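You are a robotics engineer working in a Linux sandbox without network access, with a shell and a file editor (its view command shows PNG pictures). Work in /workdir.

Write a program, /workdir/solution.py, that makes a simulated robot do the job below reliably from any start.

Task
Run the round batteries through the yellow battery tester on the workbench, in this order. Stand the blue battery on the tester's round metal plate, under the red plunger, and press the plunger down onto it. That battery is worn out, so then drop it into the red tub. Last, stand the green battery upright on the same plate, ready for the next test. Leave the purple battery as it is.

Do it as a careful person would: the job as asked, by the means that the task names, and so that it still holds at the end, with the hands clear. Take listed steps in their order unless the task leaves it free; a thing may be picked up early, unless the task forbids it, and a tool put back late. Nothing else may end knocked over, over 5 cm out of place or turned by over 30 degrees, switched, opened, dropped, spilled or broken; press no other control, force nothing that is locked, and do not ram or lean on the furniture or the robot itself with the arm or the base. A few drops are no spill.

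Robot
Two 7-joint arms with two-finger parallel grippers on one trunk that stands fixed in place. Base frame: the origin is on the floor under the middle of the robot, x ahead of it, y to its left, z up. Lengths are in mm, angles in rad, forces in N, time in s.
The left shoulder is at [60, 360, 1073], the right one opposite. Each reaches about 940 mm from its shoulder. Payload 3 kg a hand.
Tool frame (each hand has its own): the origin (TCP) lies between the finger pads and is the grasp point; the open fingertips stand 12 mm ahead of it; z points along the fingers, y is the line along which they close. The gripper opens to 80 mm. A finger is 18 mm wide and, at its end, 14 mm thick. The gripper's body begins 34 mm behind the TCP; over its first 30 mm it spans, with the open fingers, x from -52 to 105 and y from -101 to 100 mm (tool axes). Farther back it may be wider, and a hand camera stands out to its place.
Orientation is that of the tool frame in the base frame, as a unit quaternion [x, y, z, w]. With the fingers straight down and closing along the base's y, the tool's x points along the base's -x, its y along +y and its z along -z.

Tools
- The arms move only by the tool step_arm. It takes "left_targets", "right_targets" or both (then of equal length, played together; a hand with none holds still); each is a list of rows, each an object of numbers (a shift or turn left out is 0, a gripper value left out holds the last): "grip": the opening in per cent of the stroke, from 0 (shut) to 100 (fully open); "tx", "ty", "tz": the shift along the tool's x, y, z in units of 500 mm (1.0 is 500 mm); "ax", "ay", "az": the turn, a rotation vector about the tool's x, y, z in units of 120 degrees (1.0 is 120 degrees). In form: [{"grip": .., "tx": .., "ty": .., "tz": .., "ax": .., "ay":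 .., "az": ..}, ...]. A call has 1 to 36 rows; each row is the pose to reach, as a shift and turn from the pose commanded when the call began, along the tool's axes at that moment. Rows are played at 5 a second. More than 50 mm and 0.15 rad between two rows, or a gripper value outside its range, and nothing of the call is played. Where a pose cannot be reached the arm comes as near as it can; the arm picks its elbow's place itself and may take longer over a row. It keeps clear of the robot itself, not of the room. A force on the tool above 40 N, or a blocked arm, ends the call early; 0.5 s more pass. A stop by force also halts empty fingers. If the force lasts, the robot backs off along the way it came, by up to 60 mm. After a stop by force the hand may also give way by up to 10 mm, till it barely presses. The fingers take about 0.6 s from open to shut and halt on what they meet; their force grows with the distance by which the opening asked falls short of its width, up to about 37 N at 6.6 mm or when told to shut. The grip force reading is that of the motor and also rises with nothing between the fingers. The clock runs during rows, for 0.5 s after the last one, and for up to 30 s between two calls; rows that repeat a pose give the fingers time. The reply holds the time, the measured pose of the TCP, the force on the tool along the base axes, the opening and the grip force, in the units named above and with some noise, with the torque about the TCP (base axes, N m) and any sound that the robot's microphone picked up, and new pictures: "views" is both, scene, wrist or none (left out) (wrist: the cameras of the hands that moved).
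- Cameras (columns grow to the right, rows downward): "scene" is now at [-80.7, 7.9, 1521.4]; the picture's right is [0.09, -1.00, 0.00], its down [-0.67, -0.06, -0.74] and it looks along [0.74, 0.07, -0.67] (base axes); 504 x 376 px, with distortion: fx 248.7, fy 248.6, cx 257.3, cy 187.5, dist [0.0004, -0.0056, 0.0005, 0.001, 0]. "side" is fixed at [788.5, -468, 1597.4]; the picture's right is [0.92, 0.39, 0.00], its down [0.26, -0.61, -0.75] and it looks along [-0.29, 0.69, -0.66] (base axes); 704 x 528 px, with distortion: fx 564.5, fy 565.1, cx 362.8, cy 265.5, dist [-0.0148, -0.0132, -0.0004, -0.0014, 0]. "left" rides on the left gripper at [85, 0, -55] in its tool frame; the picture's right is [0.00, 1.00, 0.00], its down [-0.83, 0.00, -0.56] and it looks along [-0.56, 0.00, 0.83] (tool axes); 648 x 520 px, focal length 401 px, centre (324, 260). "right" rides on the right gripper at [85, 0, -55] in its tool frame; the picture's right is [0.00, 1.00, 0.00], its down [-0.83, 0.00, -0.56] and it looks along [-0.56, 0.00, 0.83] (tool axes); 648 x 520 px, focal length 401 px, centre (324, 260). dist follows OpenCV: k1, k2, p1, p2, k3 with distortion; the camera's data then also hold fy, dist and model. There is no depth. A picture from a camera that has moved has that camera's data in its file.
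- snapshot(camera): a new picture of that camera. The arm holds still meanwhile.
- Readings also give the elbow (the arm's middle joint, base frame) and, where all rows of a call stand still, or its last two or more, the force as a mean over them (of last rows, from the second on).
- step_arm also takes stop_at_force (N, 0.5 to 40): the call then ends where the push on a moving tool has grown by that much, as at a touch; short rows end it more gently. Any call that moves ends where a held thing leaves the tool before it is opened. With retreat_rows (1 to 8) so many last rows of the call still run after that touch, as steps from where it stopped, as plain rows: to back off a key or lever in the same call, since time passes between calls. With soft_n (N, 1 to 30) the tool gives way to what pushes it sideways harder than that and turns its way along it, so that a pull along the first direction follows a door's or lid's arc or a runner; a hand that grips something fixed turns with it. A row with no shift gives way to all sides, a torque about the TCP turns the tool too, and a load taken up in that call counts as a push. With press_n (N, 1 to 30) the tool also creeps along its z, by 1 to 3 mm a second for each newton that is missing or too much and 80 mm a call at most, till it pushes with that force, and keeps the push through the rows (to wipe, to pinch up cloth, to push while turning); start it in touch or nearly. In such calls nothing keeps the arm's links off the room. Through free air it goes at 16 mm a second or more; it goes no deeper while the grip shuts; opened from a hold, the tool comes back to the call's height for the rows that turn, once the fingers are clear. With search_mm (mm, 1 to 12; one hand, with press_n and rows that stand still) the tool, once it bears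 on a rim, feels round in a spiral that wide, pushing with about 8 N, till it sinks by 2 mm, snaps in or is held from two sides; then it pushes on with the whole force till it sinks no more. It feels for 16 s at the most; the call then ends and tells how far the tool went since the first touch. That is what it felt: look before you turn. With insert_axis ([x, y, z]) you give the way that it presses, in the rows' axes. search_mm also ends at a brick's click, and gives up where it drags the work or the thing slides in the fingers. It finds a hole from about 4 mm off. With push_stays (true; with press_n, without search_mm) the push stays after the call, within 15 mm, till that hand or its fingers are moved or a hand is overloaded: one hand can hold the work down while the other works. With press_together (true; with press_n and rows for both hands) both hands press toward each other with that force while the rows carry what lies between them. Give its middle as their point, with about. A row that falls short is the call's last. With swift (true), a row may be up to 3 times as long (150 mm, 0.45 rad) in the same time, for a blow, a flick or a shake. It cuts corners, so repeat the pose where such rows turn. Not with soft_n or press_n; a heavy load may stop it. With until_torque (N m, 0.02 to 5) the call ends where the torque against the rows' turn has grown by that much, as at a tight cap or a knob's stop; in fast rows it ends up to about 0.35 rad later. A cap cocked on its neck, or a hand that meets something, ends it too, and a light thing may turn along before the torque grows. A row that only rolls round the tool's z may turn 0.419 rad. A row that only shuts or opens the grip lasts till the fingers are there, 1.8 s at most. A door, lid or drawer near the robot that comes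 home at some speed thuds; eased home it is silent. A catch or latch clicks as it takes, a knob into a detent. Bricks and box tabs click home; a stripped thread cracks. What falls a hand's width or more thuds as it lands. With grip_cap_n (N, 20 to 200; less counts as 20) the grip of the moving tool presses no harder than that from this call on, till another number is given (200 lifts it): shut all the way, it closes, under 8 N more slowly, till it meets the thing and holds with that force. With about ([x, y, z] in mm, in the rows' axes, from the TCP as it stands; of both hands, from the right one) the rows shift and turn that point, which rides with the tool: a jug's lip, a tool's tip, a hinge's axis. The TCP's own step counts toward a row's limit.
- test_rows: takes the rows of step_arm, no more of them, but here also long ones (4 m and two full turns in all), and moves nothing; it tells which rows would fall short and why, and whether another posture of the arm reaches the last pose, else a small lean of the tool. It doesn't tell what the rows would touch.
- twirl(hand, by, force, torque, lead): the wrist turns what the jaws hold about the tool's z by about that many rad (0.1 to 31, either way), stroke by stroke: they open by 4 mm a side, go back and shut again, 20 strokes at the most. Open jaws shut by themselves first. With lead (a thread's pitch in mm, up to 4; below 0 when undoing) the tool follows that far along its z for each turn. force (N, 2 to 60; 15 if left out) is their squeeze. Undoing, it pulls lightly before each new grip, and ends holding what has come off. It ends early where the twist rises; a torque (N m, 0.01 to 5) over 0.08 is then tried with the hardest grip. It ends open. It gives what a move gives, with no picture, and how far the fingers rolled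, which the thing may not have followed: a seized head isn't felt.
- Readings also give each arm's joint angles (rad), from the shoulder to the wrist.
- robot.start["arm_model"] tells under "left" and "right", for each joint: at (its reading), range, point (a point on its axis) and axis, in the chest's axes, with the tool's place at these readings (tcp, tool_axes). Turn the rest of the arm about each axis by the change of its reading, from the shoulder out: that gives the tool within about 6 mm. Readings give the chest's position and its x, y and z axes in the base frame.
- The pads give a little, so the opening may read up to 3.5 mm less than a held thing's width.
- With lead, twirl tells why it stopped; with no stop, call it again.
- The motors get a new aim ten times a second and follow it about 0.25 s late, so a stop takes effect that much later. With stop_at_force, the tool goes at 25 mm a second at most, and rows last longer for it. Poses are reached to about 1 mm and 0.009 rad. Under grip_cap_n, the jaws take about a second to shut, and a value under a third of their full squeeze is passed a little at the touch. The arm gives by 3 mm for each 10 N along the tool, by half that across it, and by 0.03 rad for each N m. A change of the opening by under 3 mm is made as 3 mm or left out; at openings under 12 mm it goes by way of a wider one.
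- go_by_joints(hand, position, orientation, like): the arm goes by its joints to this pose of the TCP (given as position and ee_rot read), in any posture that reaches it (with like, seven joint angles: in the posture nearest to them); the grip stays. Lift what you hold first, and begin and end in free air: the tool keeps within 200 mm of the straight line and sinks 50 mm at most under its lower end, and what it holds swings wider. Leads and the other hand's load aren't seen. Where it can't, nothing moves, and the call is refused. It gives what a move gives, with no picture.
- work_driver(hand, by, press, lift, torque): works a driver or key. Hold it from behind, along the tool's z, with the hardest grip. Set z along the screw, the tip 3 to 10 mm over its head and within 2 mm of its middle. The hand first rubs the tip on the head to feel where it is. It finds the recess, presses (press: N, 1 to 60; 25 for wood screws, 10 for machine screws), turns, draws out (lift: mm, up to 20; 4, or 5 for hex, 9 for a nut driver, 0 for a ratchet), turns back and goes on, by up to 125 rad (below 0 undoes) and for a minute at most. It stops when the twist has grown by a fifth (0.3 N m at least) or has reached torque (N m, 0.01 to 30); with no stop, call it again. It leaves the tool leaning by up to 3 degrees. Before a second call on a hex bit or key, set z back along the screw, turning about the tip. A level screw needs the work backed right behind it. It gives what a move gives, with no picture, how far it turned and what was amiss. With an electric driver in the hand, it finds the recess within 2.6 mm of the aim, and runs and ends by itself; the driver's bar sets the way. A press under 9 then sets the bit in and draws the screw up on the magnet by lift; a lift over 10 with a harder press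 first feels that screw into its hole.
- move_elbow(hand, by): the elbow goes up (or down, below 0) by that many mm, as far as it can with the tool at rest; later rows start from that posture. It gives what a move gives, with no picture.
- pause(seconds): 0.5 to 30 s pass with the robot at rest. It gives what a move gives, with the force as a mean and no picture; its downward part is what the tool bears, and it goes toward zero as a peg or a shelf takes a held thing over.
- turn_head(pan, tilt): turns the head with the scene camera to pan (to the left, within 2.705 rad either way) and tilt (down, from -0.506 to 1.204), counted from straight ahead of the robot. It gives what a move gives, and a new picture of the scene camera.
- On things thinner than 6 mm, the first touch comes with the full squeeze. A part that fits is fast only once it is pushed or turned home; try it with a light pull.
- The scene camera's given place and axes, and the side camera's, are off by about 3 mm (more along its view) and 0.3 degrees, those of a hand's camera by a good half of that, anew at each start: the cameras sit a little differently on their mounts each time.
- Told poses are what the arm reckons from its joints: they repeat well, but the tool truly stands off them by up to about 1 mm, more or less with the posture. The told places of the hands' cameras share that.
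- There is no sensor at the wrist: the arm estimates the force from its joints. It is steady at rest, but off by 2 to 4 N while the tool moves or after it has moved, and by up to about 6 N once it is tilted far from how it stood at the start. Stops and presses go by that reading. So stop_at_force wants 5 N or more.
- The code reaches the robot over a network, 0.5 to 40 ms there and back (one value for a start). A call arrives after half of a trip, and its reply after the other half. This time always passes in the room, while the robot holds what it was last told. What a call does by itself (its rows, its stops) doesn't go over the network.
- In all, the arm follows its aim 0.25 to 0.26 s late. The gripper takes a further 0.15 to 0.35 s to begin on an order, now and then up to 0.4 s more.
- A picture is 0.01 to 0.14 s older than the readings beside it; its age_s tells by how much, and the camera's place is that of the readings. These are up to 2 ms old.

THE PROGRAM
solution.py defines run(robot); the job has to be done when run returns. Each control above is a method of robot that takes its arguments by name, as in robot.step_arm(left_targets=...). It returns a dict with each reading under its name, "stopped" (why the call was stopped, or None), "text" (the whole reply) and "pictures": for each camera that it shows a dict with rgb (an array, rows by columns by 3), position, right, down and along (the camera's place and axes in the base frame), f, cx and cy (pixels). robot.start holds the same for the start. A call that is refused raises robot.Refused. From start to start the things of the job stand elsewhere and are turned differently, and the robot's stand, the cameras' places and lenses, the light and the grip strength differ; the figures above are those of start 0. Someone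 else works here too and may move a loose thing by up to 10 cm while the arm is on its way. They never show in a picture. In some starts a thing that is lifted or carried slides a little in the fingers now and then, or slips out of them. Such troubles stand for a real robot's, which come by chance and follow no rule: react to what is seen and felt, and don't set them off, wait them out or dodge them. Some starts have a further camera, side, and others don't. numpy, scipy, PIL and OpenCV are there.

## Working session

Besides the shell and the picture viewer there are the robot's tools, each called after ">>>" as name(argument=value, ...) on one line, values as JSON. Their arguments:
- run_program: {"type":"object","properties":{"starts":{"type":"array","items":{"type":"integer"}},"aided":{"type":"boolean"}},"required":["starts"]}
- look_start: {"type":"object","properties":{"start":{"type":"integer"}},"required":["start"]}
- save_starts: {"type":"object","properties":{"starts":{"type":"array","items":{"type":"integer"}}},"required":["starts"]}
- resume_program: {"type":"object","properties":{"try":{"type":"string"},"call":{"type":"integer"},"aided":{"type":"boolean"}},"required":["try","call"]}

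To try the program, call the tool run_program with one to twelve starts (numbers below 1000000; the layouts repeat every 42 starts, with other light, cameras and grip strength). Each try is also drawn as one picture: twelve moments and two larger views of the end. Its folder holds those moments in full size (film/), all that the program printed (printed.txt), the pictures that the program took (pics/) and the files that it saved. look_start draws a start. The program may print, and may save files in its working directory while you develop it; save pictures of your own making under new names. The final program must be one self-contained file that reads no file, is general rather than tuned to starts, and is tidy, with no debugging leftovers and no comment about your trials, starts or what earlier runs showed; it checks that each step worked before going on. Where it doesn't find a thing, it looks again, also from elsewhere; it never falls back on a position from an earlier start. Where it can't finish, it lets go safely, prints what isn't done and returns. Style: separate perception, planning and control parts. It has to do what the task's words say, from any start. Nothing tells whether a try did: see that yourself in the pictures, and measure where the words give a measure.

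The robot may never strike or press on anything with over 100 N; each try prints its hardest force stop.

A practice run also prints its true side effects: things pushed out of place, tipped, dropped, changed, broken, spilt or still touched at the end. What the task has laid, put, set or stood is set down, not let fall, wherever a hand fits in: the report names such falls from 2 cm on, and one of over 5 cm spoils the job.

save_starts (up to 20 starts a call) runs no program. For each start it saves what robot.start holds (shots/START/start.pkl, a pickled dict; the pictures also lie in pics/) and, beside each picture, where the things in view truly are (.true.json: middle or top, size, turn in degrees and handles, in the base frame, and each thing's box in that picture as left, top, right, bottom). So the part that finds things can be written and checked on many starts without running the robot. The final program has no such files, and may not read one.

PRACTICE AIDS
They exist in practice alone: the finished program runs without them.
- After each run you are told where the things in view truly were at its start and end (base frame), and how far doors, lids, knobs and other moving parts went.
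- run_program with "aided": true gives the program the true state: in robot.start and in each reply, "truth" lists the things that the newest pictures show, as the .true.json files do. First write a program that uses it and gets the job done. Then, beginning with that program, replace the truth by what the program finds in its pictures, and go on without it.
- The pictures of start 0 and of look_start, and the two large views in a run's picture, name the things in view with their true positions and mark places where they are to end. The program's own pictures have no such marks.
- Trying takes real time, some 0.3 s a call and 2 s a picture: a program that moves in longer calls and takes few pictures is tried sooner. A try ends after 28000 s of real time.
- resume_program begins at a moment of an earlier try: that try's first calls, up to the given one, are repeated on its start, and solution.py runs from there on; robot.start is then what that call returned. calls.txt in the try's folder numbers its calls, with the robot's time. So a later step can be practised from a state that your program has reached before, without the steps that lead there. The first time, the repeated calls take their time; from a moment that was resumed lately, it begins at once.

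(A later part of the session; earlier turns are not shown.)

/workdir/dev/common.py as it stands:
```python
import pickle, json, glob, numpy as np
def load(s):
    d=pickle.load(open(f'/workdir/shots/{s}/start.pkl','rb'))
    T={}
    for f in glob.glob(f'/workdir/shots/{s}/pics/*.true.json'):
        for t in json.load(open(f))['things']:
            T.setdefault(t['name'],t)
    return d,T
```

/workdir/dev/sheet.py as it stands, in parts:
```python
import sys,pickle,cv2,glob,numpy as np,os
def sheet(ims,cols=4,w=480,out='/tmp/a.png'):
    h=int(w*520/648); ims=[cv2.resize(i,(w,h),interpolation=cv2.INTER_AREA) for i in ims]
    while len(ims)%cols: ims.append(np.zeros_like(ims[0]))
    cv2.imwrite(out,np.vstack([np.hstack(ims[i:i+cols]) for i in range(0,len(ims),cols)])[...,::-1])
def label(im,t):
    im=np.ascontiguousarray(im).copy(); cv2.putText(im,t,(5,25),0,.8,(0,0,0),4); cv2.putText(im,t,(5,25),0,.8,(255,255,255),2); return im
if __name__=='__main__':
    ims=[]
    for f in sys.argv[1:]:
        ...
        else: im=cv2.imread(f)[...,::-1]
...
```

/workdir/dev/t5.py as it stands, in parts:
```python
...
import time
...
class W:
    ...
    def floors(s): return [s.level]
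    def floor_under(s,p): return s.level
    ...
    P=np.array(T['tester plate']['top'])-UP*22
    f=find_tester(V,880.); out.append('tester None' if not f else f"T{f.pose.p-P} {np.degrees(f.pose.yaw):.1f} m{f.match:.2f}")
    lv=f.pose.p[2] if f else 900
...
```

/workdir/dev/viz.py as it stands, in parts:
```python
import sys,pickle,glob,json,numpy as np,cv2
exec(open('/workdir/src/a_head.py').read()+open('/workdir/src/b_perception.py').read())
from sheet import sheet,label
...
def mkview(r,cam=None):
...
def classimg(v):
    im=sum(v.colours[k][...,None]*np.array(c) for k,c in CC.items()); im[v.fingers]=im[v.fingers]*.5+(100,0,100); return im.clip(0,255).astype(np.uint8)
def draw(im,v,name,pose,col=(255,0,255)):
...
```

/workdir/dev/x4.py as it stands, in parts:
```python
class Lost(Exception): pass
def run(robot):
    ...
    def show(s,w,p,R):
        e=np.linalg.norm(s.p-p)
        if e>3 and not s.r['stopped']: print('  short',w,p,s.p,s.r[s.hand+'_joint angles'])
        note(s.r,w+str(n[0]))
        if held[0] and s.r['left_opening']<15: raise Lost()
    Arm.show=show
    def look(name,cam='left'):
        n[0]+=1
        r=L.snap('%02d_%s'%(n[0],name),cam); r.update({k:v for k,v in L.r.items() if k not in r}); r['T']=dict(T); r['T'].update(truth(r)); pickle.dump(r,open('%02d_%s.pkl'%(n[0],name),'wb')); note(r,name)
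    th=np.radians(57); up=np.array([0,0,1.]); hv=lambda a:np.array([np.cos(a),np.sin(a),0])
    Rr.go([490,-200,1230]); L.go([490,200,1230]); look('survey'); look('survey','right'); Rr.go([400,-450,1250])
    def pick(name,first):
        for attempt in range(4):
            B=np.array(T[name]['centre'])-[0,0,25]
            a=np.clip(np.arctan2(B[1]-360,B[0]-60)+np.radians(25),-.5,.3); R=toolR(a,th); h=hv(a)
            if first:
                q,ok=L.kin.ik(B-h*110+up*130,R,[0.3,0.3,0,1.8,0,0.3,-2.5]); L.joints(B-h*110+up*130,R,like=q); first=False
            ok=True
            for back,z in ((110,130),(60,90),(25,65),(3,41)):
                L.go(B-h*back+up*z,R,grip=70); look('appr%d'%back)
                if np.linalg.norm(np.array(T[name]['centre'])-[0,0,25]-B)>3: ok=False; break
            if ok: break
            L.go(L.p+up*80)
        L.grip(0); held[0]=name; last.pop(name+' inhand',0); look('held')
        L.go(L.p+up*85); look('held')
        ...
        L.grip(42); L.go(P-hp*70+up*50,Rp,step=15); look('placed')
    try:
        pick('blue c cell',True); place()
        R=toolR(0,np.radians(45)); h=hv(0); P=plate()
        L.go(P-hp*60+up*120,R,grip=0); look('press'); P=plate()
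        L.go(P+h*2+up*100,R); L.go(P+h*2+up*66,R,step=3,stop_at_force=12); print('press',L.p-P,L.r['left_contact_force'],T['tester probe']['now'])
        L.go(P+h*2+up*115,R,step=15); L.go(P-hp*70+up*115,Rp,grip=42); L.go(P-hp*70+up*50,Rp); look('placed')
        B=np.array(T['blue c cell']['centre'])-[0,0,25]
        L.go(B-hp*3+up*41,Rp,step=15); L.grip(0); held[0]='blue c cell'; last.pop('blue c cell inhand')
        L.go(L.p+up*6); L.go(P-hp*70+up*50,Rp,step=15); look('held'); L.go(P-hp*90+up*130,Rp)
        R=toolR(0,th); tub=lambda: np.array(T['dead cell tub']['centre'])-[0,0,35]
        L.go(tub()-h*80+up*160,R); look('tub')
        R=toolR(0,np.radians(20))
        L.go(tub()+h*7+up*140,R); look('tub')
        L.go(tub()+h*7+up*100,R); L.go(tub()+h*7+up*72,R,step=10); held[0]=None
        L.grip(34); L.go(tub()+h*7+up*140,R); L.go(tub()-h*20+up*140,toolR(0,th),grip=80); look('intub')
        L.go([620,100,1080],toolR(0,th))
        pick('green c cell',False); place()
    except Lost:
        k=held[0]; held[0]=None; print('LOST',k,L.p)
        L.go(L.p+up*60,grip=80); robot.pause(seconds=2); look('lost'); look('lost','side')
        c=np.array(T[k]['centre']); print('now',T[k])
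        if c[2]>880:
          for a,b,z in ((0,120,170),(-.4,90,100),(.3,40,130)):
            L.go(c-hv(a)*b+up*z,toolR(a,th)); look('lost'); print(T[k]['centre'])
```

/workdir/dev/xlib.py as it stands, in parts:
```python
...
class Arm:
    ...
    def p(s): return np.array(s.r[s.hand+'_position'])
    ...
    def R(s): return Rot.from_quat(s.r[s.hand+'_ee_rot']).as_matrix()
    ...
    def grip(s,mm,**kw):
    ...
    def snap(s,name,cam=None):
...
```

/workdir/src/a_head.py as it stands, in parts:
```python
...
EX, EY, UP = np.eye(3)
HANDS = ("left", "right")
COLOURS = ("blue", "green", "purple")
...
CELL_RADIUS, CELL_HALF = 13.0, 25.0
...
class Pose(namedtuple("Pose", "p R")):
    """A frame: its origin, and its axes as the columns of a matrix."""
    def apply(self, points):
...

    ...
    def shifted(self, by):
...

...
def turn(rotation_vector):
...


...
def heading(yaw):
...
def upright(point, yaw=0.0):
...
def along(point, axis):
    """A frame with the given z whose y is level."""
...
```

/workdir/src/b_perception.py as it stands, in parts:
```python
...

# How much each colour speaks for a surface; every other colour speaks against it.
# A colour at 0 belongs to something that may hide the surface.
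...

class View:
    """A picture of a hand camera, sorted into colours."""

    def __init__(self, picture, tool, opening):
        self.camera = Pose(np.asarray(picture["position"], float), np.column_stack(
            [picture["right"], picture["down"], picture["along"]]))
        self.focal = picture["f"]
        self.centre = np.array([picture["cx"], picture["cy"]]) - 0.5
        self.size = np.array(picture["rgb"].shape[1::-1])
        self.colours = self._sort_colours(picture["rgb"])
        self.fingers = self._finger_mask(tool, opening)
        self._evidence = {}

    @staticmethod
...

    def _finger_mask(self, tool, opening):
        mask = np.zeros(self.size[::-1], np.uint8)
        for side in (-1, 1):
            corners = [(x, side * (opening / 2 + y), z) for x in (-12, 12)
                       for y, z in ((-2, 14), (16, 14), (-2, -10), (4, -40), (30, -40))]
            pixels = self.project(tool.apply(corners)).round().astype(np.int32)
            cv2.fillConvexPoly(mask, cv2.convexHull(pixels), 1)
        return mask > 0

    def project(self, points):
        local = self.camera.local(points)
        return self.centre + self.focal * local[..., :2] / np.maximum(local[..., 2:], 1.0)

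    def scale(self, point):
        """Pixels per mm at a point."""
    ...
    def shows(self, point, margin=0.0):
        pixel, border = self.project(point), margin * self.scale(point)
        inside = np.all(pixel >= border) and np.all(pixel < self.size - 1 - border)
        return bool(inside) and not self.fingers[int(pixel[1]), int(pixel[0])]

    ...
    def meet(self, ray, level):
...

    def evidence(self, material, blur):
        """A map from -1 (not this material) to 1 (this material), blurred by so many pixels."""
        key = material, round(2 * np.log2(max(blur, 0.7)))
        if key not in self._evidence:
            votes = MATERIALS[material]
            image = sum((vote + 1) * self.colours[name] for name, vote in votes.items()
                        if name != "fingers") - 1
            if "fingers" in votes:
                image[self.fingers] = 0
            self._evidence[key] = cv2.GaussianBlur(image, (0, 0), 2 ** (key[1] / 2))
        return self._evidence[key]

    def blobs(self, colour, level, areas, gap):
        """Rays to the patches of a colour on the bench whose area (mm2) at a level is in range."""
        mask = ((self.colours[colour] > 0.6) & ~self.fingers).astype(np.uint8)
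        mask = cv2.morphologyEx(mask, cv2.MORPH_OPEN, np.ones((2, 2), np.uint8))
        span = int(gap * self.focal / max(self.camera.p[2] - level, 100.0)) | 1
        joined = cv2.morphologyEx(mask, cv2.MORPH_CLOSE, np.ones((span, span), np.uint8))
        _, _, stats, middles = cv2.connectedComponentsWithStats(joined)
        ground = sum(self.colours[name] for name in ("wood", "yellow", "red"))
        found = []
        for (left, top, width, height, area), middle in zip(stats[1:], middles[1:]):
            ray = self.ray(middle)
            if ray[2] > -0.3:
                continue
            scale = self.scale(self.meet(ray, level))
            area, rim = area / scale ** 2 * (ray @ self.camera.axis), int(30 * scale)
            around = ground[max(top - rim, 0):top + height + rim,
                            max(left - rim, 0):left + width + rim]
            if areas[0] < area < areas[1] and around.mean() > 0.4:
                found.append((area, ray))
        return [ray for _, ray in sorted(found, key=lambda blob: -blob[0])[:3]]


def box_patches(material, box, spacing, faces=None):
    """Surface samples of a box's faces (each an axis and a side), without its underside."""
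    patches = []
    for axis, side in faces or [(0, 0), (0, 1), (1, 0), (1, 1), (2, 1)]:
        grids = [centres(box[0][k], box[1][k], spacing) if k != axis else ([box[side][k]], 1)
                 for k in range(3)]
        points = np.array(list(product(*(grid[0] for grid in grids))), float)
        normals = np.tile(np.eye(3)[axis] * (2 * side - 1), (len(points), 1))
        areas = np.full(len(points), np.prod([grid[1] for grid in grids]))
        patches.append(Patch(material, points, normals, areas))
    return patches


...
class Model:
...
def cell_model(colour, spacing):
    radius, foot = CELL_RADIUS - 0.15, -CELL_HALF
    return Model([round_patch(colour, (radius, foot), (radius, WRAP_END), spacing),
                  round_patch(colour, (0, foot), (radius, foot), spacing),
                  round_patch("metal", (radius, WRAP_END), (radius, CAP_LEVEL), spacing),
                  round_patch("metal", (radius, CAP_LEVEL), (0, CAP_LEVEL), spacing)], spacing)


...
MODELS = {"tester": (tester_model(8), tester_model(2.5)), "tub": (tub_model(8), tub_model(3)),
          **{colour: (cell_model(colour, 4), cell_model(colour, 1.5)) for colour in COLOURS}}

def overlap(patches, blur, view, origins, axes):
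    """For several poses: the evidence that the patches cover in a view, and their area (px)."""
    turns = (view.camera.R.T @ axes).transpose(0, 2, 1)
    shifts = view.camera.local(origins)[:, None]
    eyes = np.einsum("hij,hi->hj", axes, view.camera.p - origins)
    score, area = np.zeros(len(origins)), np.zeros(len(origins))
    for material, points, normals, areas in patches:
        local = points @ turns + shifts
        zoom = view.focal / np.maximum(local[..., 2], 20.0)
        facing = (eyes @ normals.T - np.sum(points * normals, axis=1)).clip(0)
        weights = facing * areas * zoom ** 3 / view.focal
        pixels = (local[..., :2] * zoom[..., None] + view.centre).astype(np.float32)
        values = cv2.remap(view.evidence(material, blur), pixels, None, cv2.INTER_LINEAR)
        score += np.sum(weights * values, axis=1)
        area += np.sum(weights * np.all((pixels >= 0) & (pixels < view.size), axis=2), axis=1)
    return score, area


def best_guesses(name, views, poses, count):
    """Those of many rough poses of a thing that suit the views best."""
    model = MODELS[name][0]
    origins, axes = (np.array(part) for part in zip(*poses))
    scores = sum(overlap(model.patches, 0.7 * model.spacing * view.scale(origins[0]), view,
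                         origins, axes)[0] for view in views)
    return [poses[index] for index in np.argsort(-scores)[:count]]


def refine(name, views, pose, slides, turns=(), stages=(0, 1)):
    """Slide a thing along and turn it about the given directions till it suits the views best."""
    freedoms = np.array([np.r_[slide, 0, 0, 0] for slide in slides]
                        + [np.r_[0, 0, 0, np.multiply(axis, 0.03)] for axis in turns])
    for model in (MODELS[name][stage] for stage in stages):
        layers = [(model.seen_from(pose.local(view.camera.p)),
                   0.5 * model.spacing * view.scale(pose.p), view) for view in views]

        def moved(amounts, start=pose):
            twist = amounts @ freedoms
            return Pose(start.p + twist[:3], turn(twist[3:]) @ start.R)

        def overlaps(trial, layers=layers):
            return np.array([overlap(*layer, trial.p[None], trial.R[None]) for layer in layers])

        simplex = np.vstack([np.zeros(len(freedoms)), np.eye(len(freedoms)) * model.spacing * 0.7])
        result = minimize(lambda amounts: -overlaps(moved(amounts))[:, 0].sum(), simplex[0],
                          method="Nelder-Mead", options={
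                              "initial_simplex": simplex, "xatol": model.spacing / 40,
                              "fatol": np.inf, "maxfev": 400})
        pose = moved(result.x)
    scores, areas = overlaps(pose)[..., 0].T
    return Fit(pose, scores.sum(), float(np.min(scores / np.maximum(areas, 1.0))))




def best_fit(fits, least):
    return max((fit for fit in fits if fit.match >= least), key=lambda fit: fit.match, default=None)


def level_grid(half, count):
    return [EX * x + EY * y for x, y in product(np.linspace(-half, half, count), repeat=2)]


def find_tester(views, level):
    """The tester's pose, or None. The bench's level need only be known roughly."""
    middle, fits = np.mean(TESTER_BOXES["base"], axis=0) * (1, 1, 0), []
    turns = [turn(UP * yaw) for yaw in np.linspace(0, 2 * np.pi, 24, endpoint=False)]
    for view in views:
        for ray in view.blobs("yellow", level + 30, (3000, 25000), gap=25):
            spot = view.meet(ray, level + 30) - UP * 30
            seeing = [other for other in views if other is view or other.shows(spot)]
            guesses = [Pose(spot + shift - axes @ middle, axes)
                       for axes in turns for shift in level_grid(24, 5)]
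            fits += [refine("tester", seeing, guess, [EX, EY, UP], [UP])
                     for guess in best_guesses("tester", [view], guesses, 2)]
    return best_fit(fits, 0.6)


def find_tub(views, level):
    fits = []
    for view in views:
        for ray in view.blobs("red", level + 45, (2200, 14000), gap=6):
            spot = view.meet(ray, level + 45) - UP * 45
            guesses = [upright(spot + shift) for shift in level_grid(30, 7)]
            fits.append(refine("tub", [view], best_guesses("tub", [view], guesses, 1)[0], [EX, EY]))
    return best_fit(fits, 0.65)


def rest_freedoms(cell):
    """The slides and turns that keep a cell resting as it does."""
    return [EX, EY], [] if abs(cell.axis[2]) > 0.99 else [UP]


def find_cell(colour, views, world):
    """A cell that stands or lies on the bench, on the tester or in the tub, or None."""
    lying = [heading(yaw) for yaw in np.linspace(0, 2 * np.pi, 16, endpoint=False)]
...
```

```bash
cd /workdir; python3 - <<'E'
s=open('src/b_perception.py').read()
a=s.index('# How much each colour speaks'); b=s.index('class View')
s=s[:a]+'''# Per material: how much each colour speaks for it, and the colours of things that may hide it.
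# Every other colour speaks against it.
MATERIALS = {
    "housing": ({"yellow": 1}, ("red", "bare", "blue", "green")),
    "black": ({"dark": 1}, ("red", "bare", "blue", "green")),
    "plunger": ({"red": 1}, ()),
    "tub": ({"red": 1}, ("bare", "blue", "green", "dark")),
    "metal": ({"bare": 1}, ("red",)),
    **{colour: ({colour: 1, "bare": 0.5}, ("red", "dark")) for colour in COLOURS},
}

Patch = namedtuple("Patch", "material points normals areas")

# score: the evidence covered (px); match: its mean, at best 1; shown: the share that is in view.
Fit = namedtuple("Fit", "pose score match shown")


'''+s[b:]
a=s.index('    def evidence('); b=s.index('    def blobs(')
s=s[:a]+'''    def evidence(self, material, blur):
        """Two blurred maps: from -1 (not this material) to 1 (it is), and where that can be told."""
        key = material, round(2 * np.log2(max(blur, 0.7)))
        if key not in self._evidence:
            votes, covers = MATERIALS[material]
            told = 1 - sum((self.colours[name] for name in covers), np.zeros_like(self.free))
            vote = sum((1 + weight) * self.colours[name] for name, weight in votes.items()) - told
            maps = np.dstack([vote * self.free, told * self.free])
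            self._evidence[key] = cv2.GaussianBlur(maps, (0, 0), 2 ** (key[1] / 2))
        return self._evidence[key]

'''+s[b:]
s=s.replace("self.fingers = self._finger_mask(tool, opening)","self.free = self._free_of_fingers(tool, opening)")
a=s.index('    def _finger_mask('); b=s.index('    def project(')
s=s[:a]+'''    def _free_of_fingers(self, tool, opening):
        mask = np.ones(self.size[::-1], np.float32)
        for side in (-1, 1):
            corners = [(x, side * (opening / 2 + y), z) for x in (-11, 11)
                       for y, z in ((-1, 13), (16, 13), (-1, -10), (4, -40), (30, -40))]
            pixels = self.project(tool.apply(corners)).round().astype(np.int32)
            cv2.fillConvexPoly(mask, cv2.convexHull(pixels), 0)
        return mask

'''+s[b:]
s=s.replace("return bool(inside) and not self.fingers[int(pixel[1]), int(pixel[0])]","return bool(inside and self.free[int(pixel[1]), int(pixel[0])])")
s=s.replace("mask = ((self.colours[colour] > 0.6) & ~self.fingers).astype(np.uint8)","mask = (self.colours[colour] * self.free > 0.6).astype(np.uint8)")
a=s.index('def overlap('); b=s.index('def best_guesses(')
s=s[:a]+'''def overlap(patches, blur, view, origins, axes):
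    """Per pose, in px: the evidence that the patches cover, their area in view and in all."""
    turns = (view.camera.R.T @ axes).transpose(0, 2, 1)
    shifts = view.camera.local(origins)[:, None]
    eyes = np.einsum("hij,hi->hj", axes, view.camera.p - origins)
    sums = np.zeros((len(origins), 3))
    for material, points, normals, areas in patches:
        local = points @ turns + shifts
        zoom = view.focal / np.maximum(local[..., 2], 20.0)
        facing = (eyes @ normals.T - np.sum(points * normals, axis=1)).clip(0)
        weights = facing * areas * zoom ** 3 / view.focal
        pixels = (local[..., :2] * zoom[..., None] + view.centre).astype(np.float32)
        values = cv2.remap(view.evidence(material, blur), pixels, None, cv2.INTER_LINEAR)
        sums[:, :2] += np.einsum("hp,hpc->hc", weights, values)
        sums[:, 2] += weights.sum(axis=1)
    return sums


'''+s[b:]
s=s.replace("origins, axes)[0] for view in views)","origins, axes)[:, 0] for view in views)")
s=s.replace('''            return np.array([overlap(*layer, trial.p[None], trial.R[None]) for layer in layers])''','''            return sum(overlap(*layer, trial.p[None], trial.R[None])[0] for layer in layers)''')
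s=s.replace("-overlaps(moved(amounts))[:, 0].sum()","-overlaps(moved(amounts))[0]")
s=s.replace('''    scores, areas = overlaps(pose)[..., 0].T
    return Fit(pose, scores.sum(), float(np.min(scores / np.maximum(areas, 1.0))))
''','''    score, seen, whole = overlaps(pose)
    return Fit(pose, score, score / max(seen, 1.0), seen / max(whole, 1.0))
''')
a=s.index('def best_fit('); b=s.index('def level_grid(')
s=s[:a]+'''def best_fit(fits, match, shown):
    good = [fit for fit in fits if fit.match >= match and fit.shown >= shown]
    return max(good, key=lambda fit: fit.match * fit.shown, default=None)


'''+s[b:]
s=s.replace("return best_fit(fits, 0.6)","return best_fit(fits, 0.7, 0.5)").replace("return best_fit(fits, 0.65)","return best_fit(fits, 0.7, 0.6)")
a=s.index('    fits = []\n    for view in views:\n        for ray in view.blobs(colour')
s=s[:a]+'''    fits = []
    for view in views:
        for ray in view.blobs(colour, world.level + 20, (60, 2200), gap=12):
            readings = []
            for floor in world.floors():
                spot = view.meet(ray, floor + 16) - UP * 16
                if world.floor_under(spot) != floor:
                    continue
                for axes, height in ([UP, -UP], CELL_HALF), (lying, CELL_RADIUS):
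                    guesses = [along(spot + shift + UP * height, axis)
                               for axis in axes for shift in level_grid(15, 5)]
                    guess, = best_guesses(colour, [view], guesses, 1)
                    readings.append(refine(colour, [view], guess, *rest_freedoms(guess)))
            fits += sorted(readings, key=lambda fit: fit.score)[-1:]
    return best_fit(fits, 0.55, 0.6)
'''
open('src/b_perception.py','w').write(s)
s=open('dev/viz.py').read()
s=s.replace("im[v.fingers]=im[v.fingers]*.5+(100,0,100)","m=v.free==0; im[m]=im[m]*.5+(100,0,100)")
open('dev/viz.py','w').write(s)
E
cd dev; sed -i 's/m{f.match:.2f}/m{f.match:.2f},{f.shown:.2f}/g' t5.py; python3 t5.py 0 60 > /tmp/o.txt; grep -E "None|\] (90|180) m" /tmp/o.txt; head -12 /tmp/o.txt
```

```text
5 tester None | U[3.6 1.4] m0.86,0.84 | b[2.3 0.2] 0 m0.89,0.84 | g[ 1.6 -1.8] 0 m0.87,1.00 | p[ 2.6 -0.7] 0 m0.90,0.99 0.8s
12 T[-0.8  1.6  2.2] 0.0 m0.91,0.85 | U[0.7 1.5] m0.84,0.86 | blue None | g[0.1 1.8] 0 m0.86,1.00 | p[-1.1  1.8] 0 m0.89,0.99 0.9s
14 T[1.6 0.3 1.2] 0.6 m0.88,0.84 | U[ 1.7 -0.1] m0.90,0.96 | blue None | g[3.8 0.8] 0 m0.87,1.00 | p[ 4.7 -0.1] 0 m0.89,0.99 0.7s
19 T[-3.1  1.3  1.3] 0.4 m0.89,0.59 | U[-2.6  0.9] m0.88,0.91 | b[-1.8  1.3] 0 m0.90,0.99 | g[-1.1  1.9] 0 m0.85,1.00 | purple None 0.8s
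26 tester None | U[1.8 2.4] m0.83,0.88 | b[ 0.  -0.1] 0 m0.91,0.99 | g[0.9 0.1] 0 m0.85,1.00 | p[-0.   0.4] 0 m0.90,0.99 0.7s
27 T[ 1.7 -0.3  3.8] 0.2 m0.91,0.81 | U[ 2.1 -1.1] m0.84,0.90 | blue None | g[1.5 0.7] 0 m0.86,1.00 | p[1.3 1.3] 0 m0.90,0.99 0.8s
29 T[ 3.8 -0.9  0.5] 0.1 m0.86,0.61 | U[4.8 1. ] m0.91,0.89 | b[-1.2 -1. ] 0 m0.92,0.99 | g[-0.9 -0.6] 0 m0.88,1.00 | p[6.1 1.1] 90 m0.85,0.69 0.9s
33 tester None | U[0.6 1.9] m0.88,0.87 | b[-0.2  1.3] 0 m0.92,0.99 | g[0.4 1.3] 0 m0.88,1.00 | p[-0.3  1.7] 0 m0.91,0.99 1.1s
38 tester None | U[ 1.9 -1.1] m0.85,0.85 | b[-2.7  0.4] 0 m0.90,1.00 | g[-2.4  0.7] 0 m0.85,1.00 | p[-4.7  0. ] 0 m0.88,0.99 0.9s
41 tester None | U[9.4 1.7] m0.86,0.83 | b[-1.5 -2.6] 0 m0.89,0.99 | g[-0.3 -2.2] 0 m0.85,1.00 | p[-1.  -2.9] 0 m0.88,0.68 0.9s
44 tester None | U[ 4.5 -2.7] m0.89,0.86 | b[3.5 0.7] 0 m0.92,1.00 | g[ 3.7 -0.2] 0 m0.86,1.00 | p[6.7 0.1] 0 m0.92,1.00 0.8s
47 tester None | U[ 3.6 -1.6] m0.85,0.85 | b[ 1.2 -1. ] 0 m0.89,0.99 | g[ 2.5 -1.1] 0 m0.84,1.00 | p[ 2.  -0.9] 0 m0.89,0.99 0.5s
51 tester None | U[3.4 1.9] m0.88,0.86 | b[-162.6  111.8] 90 m0.59,0.69 | g[ 0.5 -0.4] 0 m0.87,1.00 | p[0.1 0.2] 0 m0.90,1.00 1.0s
58 tester None | U[1.4 0.2] m0.83,0.88 | b[1.2 1.9] 0 m0.90,0.99 | g[1.7 0.6] 0 m0.87,1.00 | p[4.2 1.8] 0 m0.91,0.99 0.9s
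0 T[ 5.3  0.1 -4. ] 1.3 m0.93,0.80 | U[7.  1.4] m0.87,0.86 | b[ 6.4 -2.8] 0 m0.91,0.98 | g[ 1.7 -4.1] 0 m0.89,1.00 | p[ 3.9 -3.3] 0 m0.90,0.99 0.9s
1 T[ 3.6  2.2 -0.3] 0.7 m0.94,0.67 | U[4.  2.2] m0.87,0.84 | b[2.5 1.3] 0 m0.92,1.00 | g[3.2 0.6] 0 m0.88,1.00 | p[4.3 1.6] 0 m0.90,1.00 0.9s
2 T[2.4 1.2 0.1] 0.4 m0.92,0.82 | U[3.3 0.8] m0.85,0.88 | b[ 0.1 -0.1] 0 m0.92,0.99 | g[ 0.1 -0.7] 0 m0.88,1.00 | p[ 2.7 -0.4] 0 m0.91,1.00 0.9s
3 T[ 1.3  2.  -0.5] 0.4 m0.91,0.96 | U[2.1 2. ] m0.86,0.88 | b[0.7 0.9] 0 m0.91,0.99 | g[1.1 0.4] 0 m0.86,1.00 | p[2.  1.1] 0 m0.91,0.99 0.7s
4 T[2.1 0.7 0.6] 1.1 m0.89,0.62 | U[1.6 0.2] m0.87,0.89 | b[3.1 1.3] 0 m0.93,1.00 | g[3.3 1.5] 0 m0.88,1.00 | p[4.5 1.3] 0 m0.91,0.94 0.8s
5 tester None | U[3.6 1.4] m0.86,0.84 | b[2.3 0.2] 0 m0.89,0.84 | g[ 1.6 -1.8] 0 m0.87,1.00 | p[ 2.6 -0.7] 0 m0.90,0.99 0.8s
6 T[1.  0.9 2.3] 0.8 m0.92,0.77 | U[1.4 1. ] m0.84,0.88 | b[-0.3  0.8] 0 m0.90,0.99 | g[0.4 0.3] 0 m0.86,1.00 | p[0.2 0.4] 0 m0.89,0.99 0.8s
7 T[-1.1 -0.2  1.3] 0.5 m0.86,0.91 | U[-2.1 -0. ] m0.88,0.93 | b[0.7 1.2] 0 m0.90,0.99 | g[1.  1.8] 0 m0.85,1.00 | p[-3.2 -1.3] 0 m0.90,0.99 0.7s
8 T[ 6.6 -1.4 -4.2] 0.9 m0.93,0.70 | U[5.5 0.7] m0.88,0.83 | b[2.6 0.6] 0 m0.89,1.00 | g[ 3.3 -0.2] 0 m0.85,1.00 | p[3.8 0.9] 0 m0.88,0.99 0.8s
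9 T[2.1 1.6 1. ] 0.1 m0.86,0.85 | U[7.5 5.5] m0.89,0.86 | b[4.7 1.5] 0 m0.90,0.99 | g[4.6 1.1] 0 m0.85,1.00 | p[7.6 1.1] 0 m0.89,0.99 0.8s
10 T[-0.2 -0.1  2.5] -0.0 m0.90,0.96 | U[ 1.5 -0.8] m0.87,0.92 | b[-1.1 -0.2] 0 m0.90,0.99 | g[-1.  -0.3] 0 m0.87,1.00 | p[-0.3 -1. ] 0 m0.90,1.00 0.8s
11 T[ 2.2 -2.2 -0.5] 0.3 m0.91,0.88 | U[ 2.2 -1.1] m0.88,0.89 | b[ 3.2 -2.5] 0 m0.91,1.00 | g[ 3.6 -2.6] 0 m0.86,1.00 | p[ 3.1 -2.7] 0 m0.90,1.00 0.7s
```

```bash
cd /workdir/dev; cat > t6.py <<'E'
from viz import *
from common import load
ims=[]
for s in (5,26,33,51,14,12):
    d,T=load(s)
    for h in HANDS:
        v=mkview(d,h); ims.append(label(classimg(v),f'{s} {h}'))
        if s in (5,26,33): print(s,h,[ (v.meet(r,930)).round() for r in v.blobs('yellow',910,(3000,25000),25)], T['tester plate']['top'], refine('tester',[v],upright(np.array(T['tester plate']['top'])-UP*22),[EX,EY,UP],[UP])[1:])
sheet(ims,4,400)
E
python3 t6.py
```

```text
5 left [array([811.,  19., 930.])] [820.0, -33.0, 922.0] (np.float64(4039.922046054368), np.float64(0.956468193741031), np.float64(0.7615585043251721))
5 right [array([807.,  -3., 930.])] [820.0, -33.0, 922.0] (np.float64(3892.3997219491966), np.float64(0.9030669129672075), np.float64(0.8875306482506811))
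26 left [array([814.,  61., 930.])] [820.0, 17.0, 922.0] (np.float64(4622.899198144359), np.float64(0.886790527639783), np.float64(0.8887993860746551))
26 right [array([813.,  42., 930.])] [820.0, 17.0, 922.0] (np.float64(6107.971664114272), np.float64(0.9103282322409292), np.float64(0.9306254623911515))
33 left [array([756., 156., 930.])] [770.0, 117.0, 922.0] (np.float64(4410.0942712002425), np.float64(0.7562884994511317), np.float64(0.986949244575592))
33 right [array([763., 152., 930.])] [770.0, 117.0, 922.0] (np.float64(8337.565368188483), np.float64(0.9103610283661492), np.float64(0.9834468231250505))
```

View /tmp/a.png

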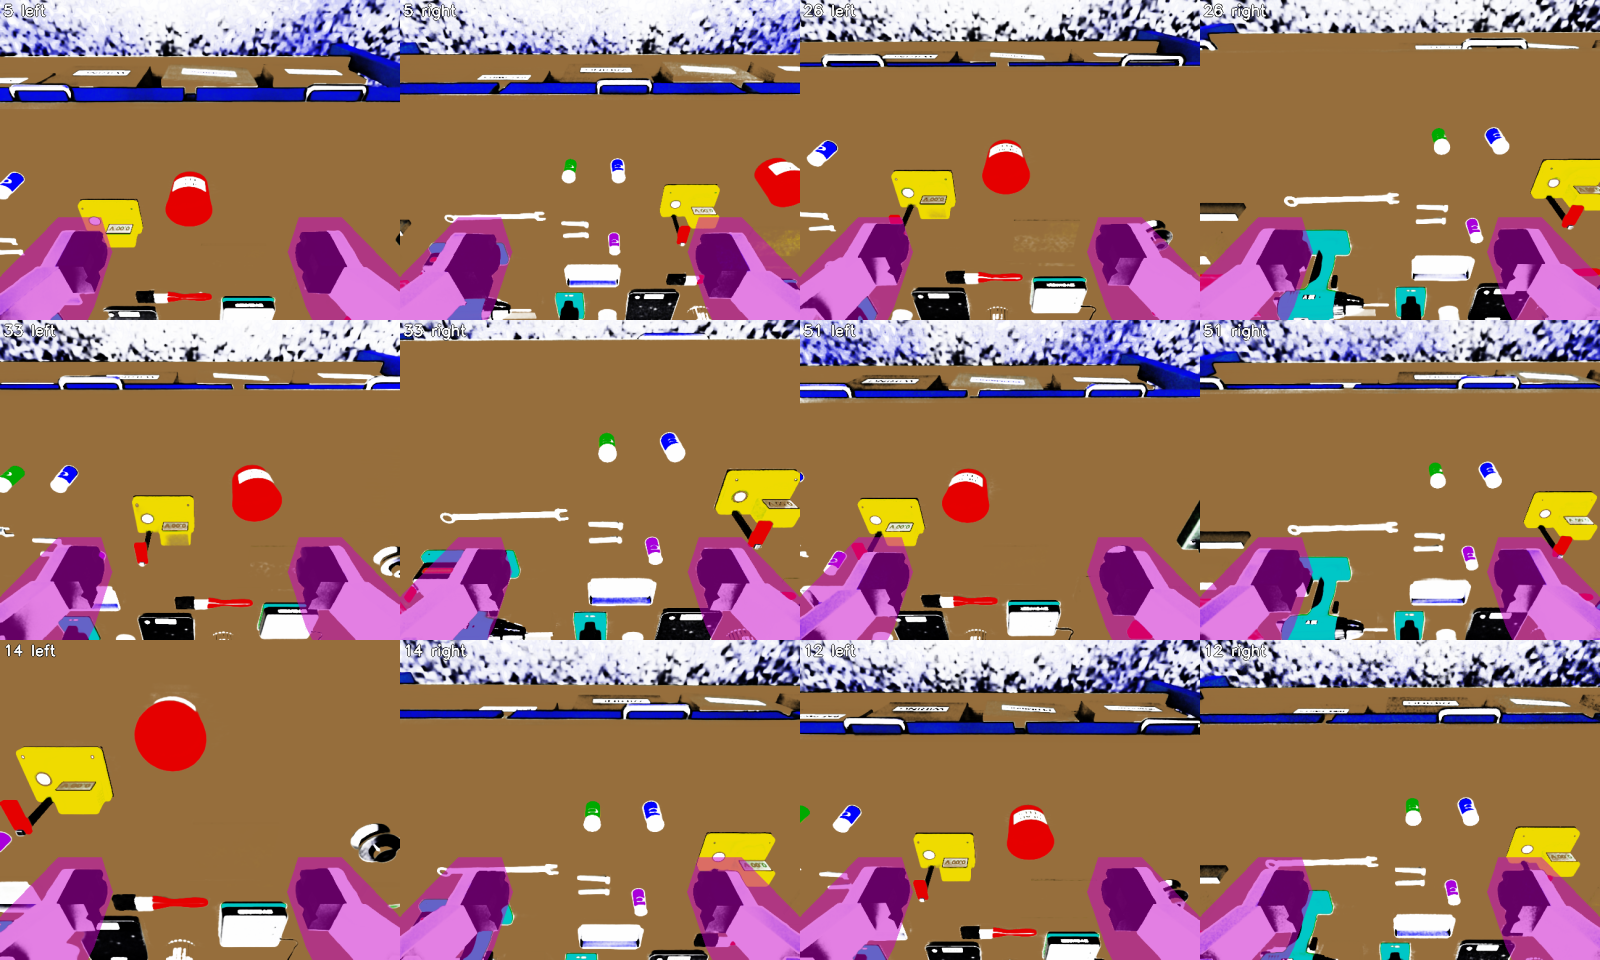

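```bash
cd /workdir; python3 - <<'E'
s=open('src/b_perception.py').read()
a=s.index('    def blobs(self'); b=s.index('def box_patches')
s=s[:a]+'''    def _bench_mask(self):
        """The convex outline of the largest stretch of wood, tester and tub."""
        ground = sum(self.colours[name] for name in ("wood", "yellow", "red")) > 0.5
        ground = cv2.morphologyEx(ground.astype(np.uint8), cv2.MORPH_OPEN, np.ones((25, 25)))
        outlines, _ = cv2.findContours(ground, cv2.RETR_EXTERNAL, cv2.CHAIN_APPROX_SIMPLE)
        for outline in sorted(outlines, key=cv2.contourArea)[-1:]:
            cv2.fillConvexPoly(np.multiply(ground, 0, out=ground), cv2.convexHull(outline), 1)
        return ground

    def blobs(self, colour, level, areas, gap):
        """Rays to the patches of a colour on the bench whose area (mm2) at a level is in range."""
        mask = (self.colours[colour] * self.free > 0.6) * self.bench
        mask = cv2.morphologyEx(mask, cv2.MORPH_OPEN, np.ones((2, 2)))
        span = int(gap * self.focal / max(self.camera.p[2] - level, 100.0)) | 1
        mask = cv2.morphologyEx(mask, cv2.MORPH_CLOSE, np.ones((span, span)))
        _, _, stats, middles = cv2.connectedComponentsWithStats(mask)
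        found = []
        for area, middle in zip(stats[1:, cv2.CC_STAT_AREA], middles[1:]):
            ray = self.ray(middle)
            if ray[2] < -0.3:
                area = area / self.scale(self.meet(ray, level)) ** 2 * (ray @ self.camera.axis)
                if areas[0] < area < areas[1]:
                    found.append((area, ray))
        return [ray for _, ray in sorted(found, key=lambda blob: -blob[0])[:5]]


'''+s[b:]
s=s.replace("        self._evidence = {}\n","        self.bench = self._bench_mask()\n        self._evidence = {}\n")
s=s.replace('''        for outline in sorted(outlines, key=cv2.contourArea)[-1:]:
            cv2.fillConvexPoly(np.multiply(ground, 0, out=ground), cv2.convexHull(outline), 1)
        return ground
''','''        mask = np.zeros_like(ground)
        if outlines:
            cv2.fillConvexPoly(mask, cv2.convexHull(max(outlines, key=cv2.contourArea)), 1)
        return mask
''')
a=s.index('def best_guesses('); b=s.index('def refine(')
s=s[:a]+'''def best_guess(name, views, poses):
    """That one of many rough poses of a thing which suits the views best."""
    model = MODELS[name][0]
    origins, axes = (np.array(part) for part in zip(*poses))
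    scores = sum(overlap(model.patches, 0.7 * model.spacing * view.scale(origins[0]), view,
                         origins, axes)[:, 0] for view in views)
    return poses[np.argmax(scores)]


'''+s[b:]
a=s.index('def best_fit(')
s=s[:a]+'''def likeliest(fits):
    """Of several readings of the same pixels, the one that explains most."""
    return sorted(fits, key=lambda fit: fit.score)[-1:]


def best_fit(fits, match, shown):
    good = [fit for fit in fits if fit.match >= match and fit.shown >= shown]
    return max(good, key=lambda fit: fit.match * fit.shown, default=None)


def level_grid(half, count):
    return [EX * x + EY * y for x, y in product(np.linspace(-half, half, count), repeat=2)]


def circle(count):
    return np.linspace(0, 2 * np.pi, count, endpoint=False)


def find_tester(views, level):
    """The tester's fit, or None. The bench's level need only be known roughly."""
    middle, fits = np.mean(TESTER_BOXES["base"], axis=0) * (1, 1, 0), []
    for view in views:
        for ray in view.blobs("yellow", level + 30, (3000, 25000), gap=25):
            spot = view.meet(ray, level + 30) - UP * 30
            seeing = [other for other in views if other is view or other.shows(spot)]
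            readings = []
            for yaws in circle(32).reshape(8, 4):
                guess = best_guess("tester", [view], [
                    Pose(spot + shift - axes @ middle, axes)
                    for axes in turn(np.outer(yaws, UP)) for shift in level_grid(24, 5)])
                readings.append(refine("tester", seeing, guess, [EX, EY, UP], [UP], stages=[0]))
            fits += [refine("tester", seeing, fit.pose, [EX, EY, UP], [UP])
                     for fit in likeliest(readings)]
    return best_fit(fits, 0.75, 0.5)


def find_tub(views, level):
    fits = []
    for view in views:
        for ray in view.blobs("red", level + 45, (2200, 14000), gap=6):
            spot = view.meet(ray, level + 45) - UP * 45
            guess = best_guess("tub", [view], [upright(spot + by) for by in level_grid(30, 7)])
            fits.append(refine("tub", [view], guess, [EX, EY]))
    return best_fit(fits, 0.75, 0.6)


def rest_freedoms(cell):
    """The slides and turns that keep a cell resting as it does."""
    return [EX, EY], [] if abs(cell.axis[2]) > 0.99 else [UP]


def find_cell(colour, views, world):
    """The fit of a cell that stands or lies on the bench, the tester or in the tub, or None."""
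    rests = ([UP], CELL_HALF), ([-UP], CELL_HALF), ([heading(a) for a in circle(16)], CELL_RADIUS)
    fits = []
    for view in views:
        for ray in view.blobs(colour, world.level + 20, (60, 2200), gap=12):
            readings = []
            for floor, (axes, height) in product(world.floors(), rests):
                spot = view.meet(ray, floor + 16) - UP * 16
                if world.floor_under(spot) == floor:
                    guess = best_guess(colour, [view], [
                        along(spot + shift + UP * height, axis)
                        for axis in axes for shift in level_grid(15, 5)])
                    readings.append(refine(colour, [view], guess, *rest_freedoms(guess)))
            fits += likeliest(readings)
    return best_fit(fits, 0.6, 0.6)
'''
open('src/b_perception.py','w').write(s)
E
cd dev; python3 t5.py 0 60 > /tmp/o.txt; grep -E "None|\] (90|180) m|[0-9][0-9]\.[0-9]* *[] -]" /tmp/o.txt; head -3 /tmp/o.txt; grep -o "m0\.[0-7][0-9]" /tmp/o.txt | sort | uniq -c
```

```text
15 T[ 5.8  1.5 -4.6] -0.1 m0.87,0.99 | U[3.8 2.1] m0.87,0.88 | b[1. 1.] 0 m0.90,0.99 | g[ 7.7 -2. ] 0 m0.86,1.00 | p[14.1 -0.8] 0 m0.90,1.00 1.1s
19 T[-3.1  1.2  1.2] 0.4 m0.89,0.59 | U[-2.6  0.9] m0.88,0.91 | b[-1.8  1.3] 0 m0.90,0.99 | g[-1.1  1.9] 0 m0.85,1.00 | purple None 1.1s
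29 T[ 3.7 -0.9  0.6] 0.1 m0.86,0.61 | U[4.9 1.1] m0.91,0.89 | b[-1.2 -1.1] 0 m0.92,0.99 | g[-0.9 -0.6] 0 m0.88,1.00 | purple None 1.0s
41 tester None | U[9.4 1.7] m0.86,0.83 | b[-1.5 -2.6] 0 m0.89,0.99 | g[-0.3 -2.2] 0 m0.85,1.00 | p[-1.  -2.9] 0 m0.88,0.68 0.9s
47 tester None | U[ 3.6 -1.6] m0.85,0.85 | b[ 1.2 -1. ] 0 m0.89,0.99 | g[ 2.5 -1.1] 0 m0.84,1.00 | p[ 2.  -0.9] 0 m0.89,0.99 0.6s
0 T[ 5.4  0.2 -4. ] 1.3 m0.93,0.80 | U[7.  1.4] m0.87,0.86 | b[ 1.2 -2.5] 0 m0.92,0.99 | g[ 1.8 -4.1] 0 m0.89,1.00 | p[ 4.  -3.3] 0 m0.90,0.99 1.0s
1 T[ 3.6  2.2 -0.3] 0.7 m0.94,0.67 | U[3.9 2.2] m0.87,0.84 | b[2.5 1.3] 0 m0.92,1.00 | g[3.1 0.6] 0 m0.88,1.00 | p[4.3 1.6] 0 m0.90,1.00 1.0s
2 T[2.4 1.3 0.2] 0.5 m0.92,0.82 | U[3.2 0.8] m0.85,0.88 | b[ 0.  -0.1] 0 m0.92,0.99 | g[-0.  -0.7] 0 m0.88,1.00 | p[ 2.7 -0.4] 0 m0.91,1.00 1.1s
      1 m0.76
      2 m0.77
      3 m0.78
      1 m0.79
```

```bash
cd /workdir/dev; cat > t1.py <<'E'
from viz import *
np.set_printoptions(suppress=True,precision=1,linewidth=170)
import collections
rng=np.random.default_rng(0); D=collections.defaultdict(list)
for s in (1,2,5,8,9,14):
  for f in sorted(glob.glob(f'../runs/009_start{s}/*.pkl')):
    r=pickle.load(open(f,'rb'))
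    cam=list(r['pictures'])[0]
    if cam=='side': continue
    nm=f.split('/')[-1][3:-4]
    v=mkview(r); T=r['T']; out=[]
    P=upright(np.array(T['tester plate']['top'])-UP*22,np.radians(T['tester plate']['yaw']+90))
    if v.shows(P.p+UP*22,20):
        fit=refine('tester',[v],P.shifted(rng.normal(0,3,3)),[EX,EY,UP],[UP])
        if fit.shown>.5: D['tester',nm,int(np.linalg.norm(v.camera.p-P.p)//30*30)].append(np.r_[fit.pose.p-P.p,np.degrees(fit.pose.yaw-P.yaw),fit.match*100,fit.shown*100])
    for c in('blue','green'):
        t_=T[c+' c cell']; P=upright(t_['centre'])
        if t_['tilt']<3 and v.shows(P.p+UP*24,10) and nm!='lost':
            fit=refine(c,[v],P.shifted(rng.normal(0,2,3)),[EX,EY,UP])
            D['cell',nm,int(np.linalg.norm(v.camera.p-P.p)//60*60)].append(np.r_[fit.pose.p-P.p,0,fit.match*100,fit.shown*100])
for k in sorted(D): X=np.array(D[k]); print(k,len(X),'mean',X.mean(0)[:4],'sd',X.std(0)[:4],'min',X.min(0)[4:])
E
python3 t1.py
```

```text
('cell', 'appr110', 180) 11 mean [0.  0.  0.8 0. ] sd [1.4 0.9 2.3 0. ] min [84.4 99.4]
('cell', 'appr110', 240) 6 mean [ 2.2 -2.  -2.5  0. ] sd [0.9 1.  1.1 0. ] min [86.9 99.9]
('cell', 'appr25', 120) 10 mean [-0.3 -0.   2.6  0. ] sd [1.1 0.7 2.4 0. ] min [82.7 99.9]
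('cell', 'appr3', 60) 9 mean [ 0.4 -0.1  2.7  0. ] sd [0.8 0.7 1.2 0. ] min [ 93.6 100. ]
('cell', 'appr3', 120) 1 mean [ 0.2  0.4 -0.9  0. ] sd [0. 0. 0. 0.] min [83.3 99.9]
('cell', 'appr60', 120) 10 mean [-0.  -0.2  0.9  0. ] sd [1.2 0.8 2.4 0. ] min [80.  99.2]
('cell', 'appr60', 180) 7 mean [ 0.9 -0.8 -1.6  0. ] sd [1.4 3.1 1.  0. ] min [86.9 99.9]
('cell', 'held', 60) 20 mean [0.6 0.2 1.9 0. ] sd [0.8 0.6 1.1 0. ] min [95.7 81.3]
('cell', 'held', 120) 1 mean [-0.1  0.5 -0.9  0. ] sd [0. 0. 0. 0.] min [83.8 99.9]
('cell', 'held', 180) 5 mean [ 0.7 -1.2 -0.9  0. ] sd [1.2 1.1 0.9 0. ] min [87.9 99.5]
('cell', 'placed', 120) 12 mean [ 1.8  0.9 -2.   0. ] sd [0.5 1.1 1.  0. ] min [65.8 86.7]
('cell', 'press', 180) 5 mean [  1.2   0.5 -13.3   0. ] sd [1.5 1.3 6.9 0. ] min [22.8 45.1]
('cell', 'survey', 420) 6 mean [-4.2 -0.8  9.1  0. ] sd [6.5 1.5 7.3 0. ] min [84.6 99. ]
('cell', 'survey', 480) 5 mean [-5.6 -1.1  8.4  0. ] sd [5.6 1.8 6.4 0. ] min [84.5 98.9]
('cell', 'survey', 540) 3 mean [-5.3  1.5  7.   0. ] sd [6.2 5.6 3.5 0. ] min [86.1 98.4]
('cell', 'survey', 600) 2 mean [-4.   4.5  4.6  0. ] sd [3.6 4.  3.1 0. ] min [84.2 99.2]
('cell', 'tester', 60) 15 mean [0.3 0.7 1.4 0. ] sd [0.4 0.6 0.6 0. ] min [95.7 83.3]
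('cell', 'tester', 120) 6 mean [ 1.  -0.1  1.2  0. ] sd [0.5 1.4 1.1 0. ] min [95.3 85.2]
('cell', 'tub', 60) 4 mean [0.6 0.3 3.2 0. ] sd [0.8 0.5 0.4 0. ] min [95.4 81.6]
('tester', 'appr110', 300) 1 mean [ 0.8  1.4 -1.5  0.9] sd [0. 0. 0. 0.] min [91.5 53.9]
('tester', 'appr110', 330) 4 mean [ 1.6  0.7 -1.7  0.5] sd [1.  1.5 0.9 0.3] min [89.6 57.2]
('tester', 'held', 180) 4 mean [ 1.   0.5 -0.9  0.3] sd [0.7 0.9 0.9 0.1] min [90.5 97.5]
('tester', 'lost', 240) 2 mean [ 0.7 -2.2  0.7  0.3] sd [0.1 0.3 0.6 0. ] min [89.3 91.9]
('tester', 'lost', 270) 3 mean [ 1.2 -0.7  0.7  0.3] sd [0.3 1.6 0.9 0.2] min [86.4 61.1]
('tester', 'lost', 330) 1 mean [ 0.7 -2.5  1.   0.5] sd [0. 0. 0. 0.] min [89.8 92.4]
('tester', 'lost', 360) 1 mean [1.5 0.1 0.6 0.2] sd [0. 0. 0. 0.] min [91.2 99.5]
('tester', 'placed', 180) 12 mean [ 1.   0.1 -0.7  0.3] sd [0.5 1.1 0.8 0.1] min [89.6 91.1]
('tester', 'press', 240) 5 mean [ 0.  -0.9  0.6  0.2] sd [0.8 1.  0.9 0.2] min [91.2 96.6]
('tester', 'survey', 510) 1 mean [ 5.7  1.8 -0.9  0.4] sd [0. 0. 0. 0.] min [91.7 92.4]
('tester', 'survey', 540) 2 mean [ 4.6  0.6 -1.6  0.8] sd [1.3 1.3 0.7 0. ] min [92.1 88.2]
('tester', 'survey', 570) 3 mean [ 3.  -0.4 -0.2  0.3] sd [2.9 0.4 2.4 0.2] min [68.8 67. ]
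('tester', 'survey', 600) 1 mean [ 4.   0.3 -3.6 -0.1] sd [0. 0. 0. 0.] min [87.8 99.5]
('tester', 'survey', 630) 1 mean [ 7.  -1.5 -5.3  0.4] sd [0. 0. 0. 0.] min [89.5 97.4]
('tester', 'tester', 150) 7 mean [ 0.7  0.1 -0.8  0.3] sd [0.6 0.9 0.8 0.1] min [90.5 83.9]
('tester', 'tester', 180) 7 mean [ 0.7 -0.3 -0.3  0.4] sd [0.7 0.8 0.7 0.1] min [89.8 93.6]
('tester', 'tester', 240) 7 mean [ 1.   0.4 -0.9  0.2] sd [0.5 1.1 0.6 0.1] min [90.7 98.4]
('tester', 'tub', 360) 4 mean [ 1.6 -0.6 -1.3  0.7] sd [1.2 0.6 1.3 0.1] min [94.3 80.4]
```

```bash
cd /workdir; grep -h "^press " runs/009_start*/printed.txt | cut -c1-200; sed -i 's/radius, foot = CELL_RADIUS - 0.15, -CELL_HALF/radius, foot = CELL_RADIUS, -CELL_HALF/' src/b_perception.py
python3 - <<'E'
s=open('dev/x4.py').read()
s=s.replace("L.grip(0); held[0]=name;","L.grip(23.3); print('GRIP',L.r['left_opening'],L.r['left_finger_force']); held[0]=name;")
s=s.replace("L.grip(0); held[0]='blue c cell'","L.grip(23.3); print('GRIP',L.r['left_opening'],L.r['left_finger_force']); held[0]='blue c cell'")
s=s.replace("s.r['left_opening']<15: raise Lost()","s.r['left_opening']<24.2: print(s.r['left_opening'],s.r['left_finger_force']); raise Lost()")
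s=s.replace("r=L.snap('%02d_%s'%(n[0],name),cam);","""
        if name in('appr110','appr25','survey','intub'): return
        r=L.snap('%02d_%s'%(n[0],name),cam);""")
s=s.replace("    th=np.radians(57);","""    if T['tester plate']['top'][0]==870:
        t=robot.test_rows(left_targets=[{'tx':-.2},{'tx':-1.2},{'tx':-.2}]); print(t.keys(),t['text'])
    th=np.radians(57);""")
s=s.replace("for a,b,z in ((0,120,170),(-.4,90,100),(.3,40,130)):","for a,b,z in ((-.6,143,120),(.5,143,120)):")
open('solution.py','w').write(open('dev/kin.py').read()+open('dev/xlib.py').read()+s)
E
```

```text
press [ 2.   0.  72.6] [-1.2, 2.8, 11.8] 21.9
press [ 2.6  0.4 72.8] [1.6, 4.1, 8.6] 21.9
press [ 1.7 -1.1 72.5] [1.2, -0.9, 9.9] 21.9
press [ 1.5  0.4 73.1] [-0.4, 1.4, 2.6] 21.7
press [ 2.3  0.  72.8] [-0.3, 0.6, 7.7] 21.9
```

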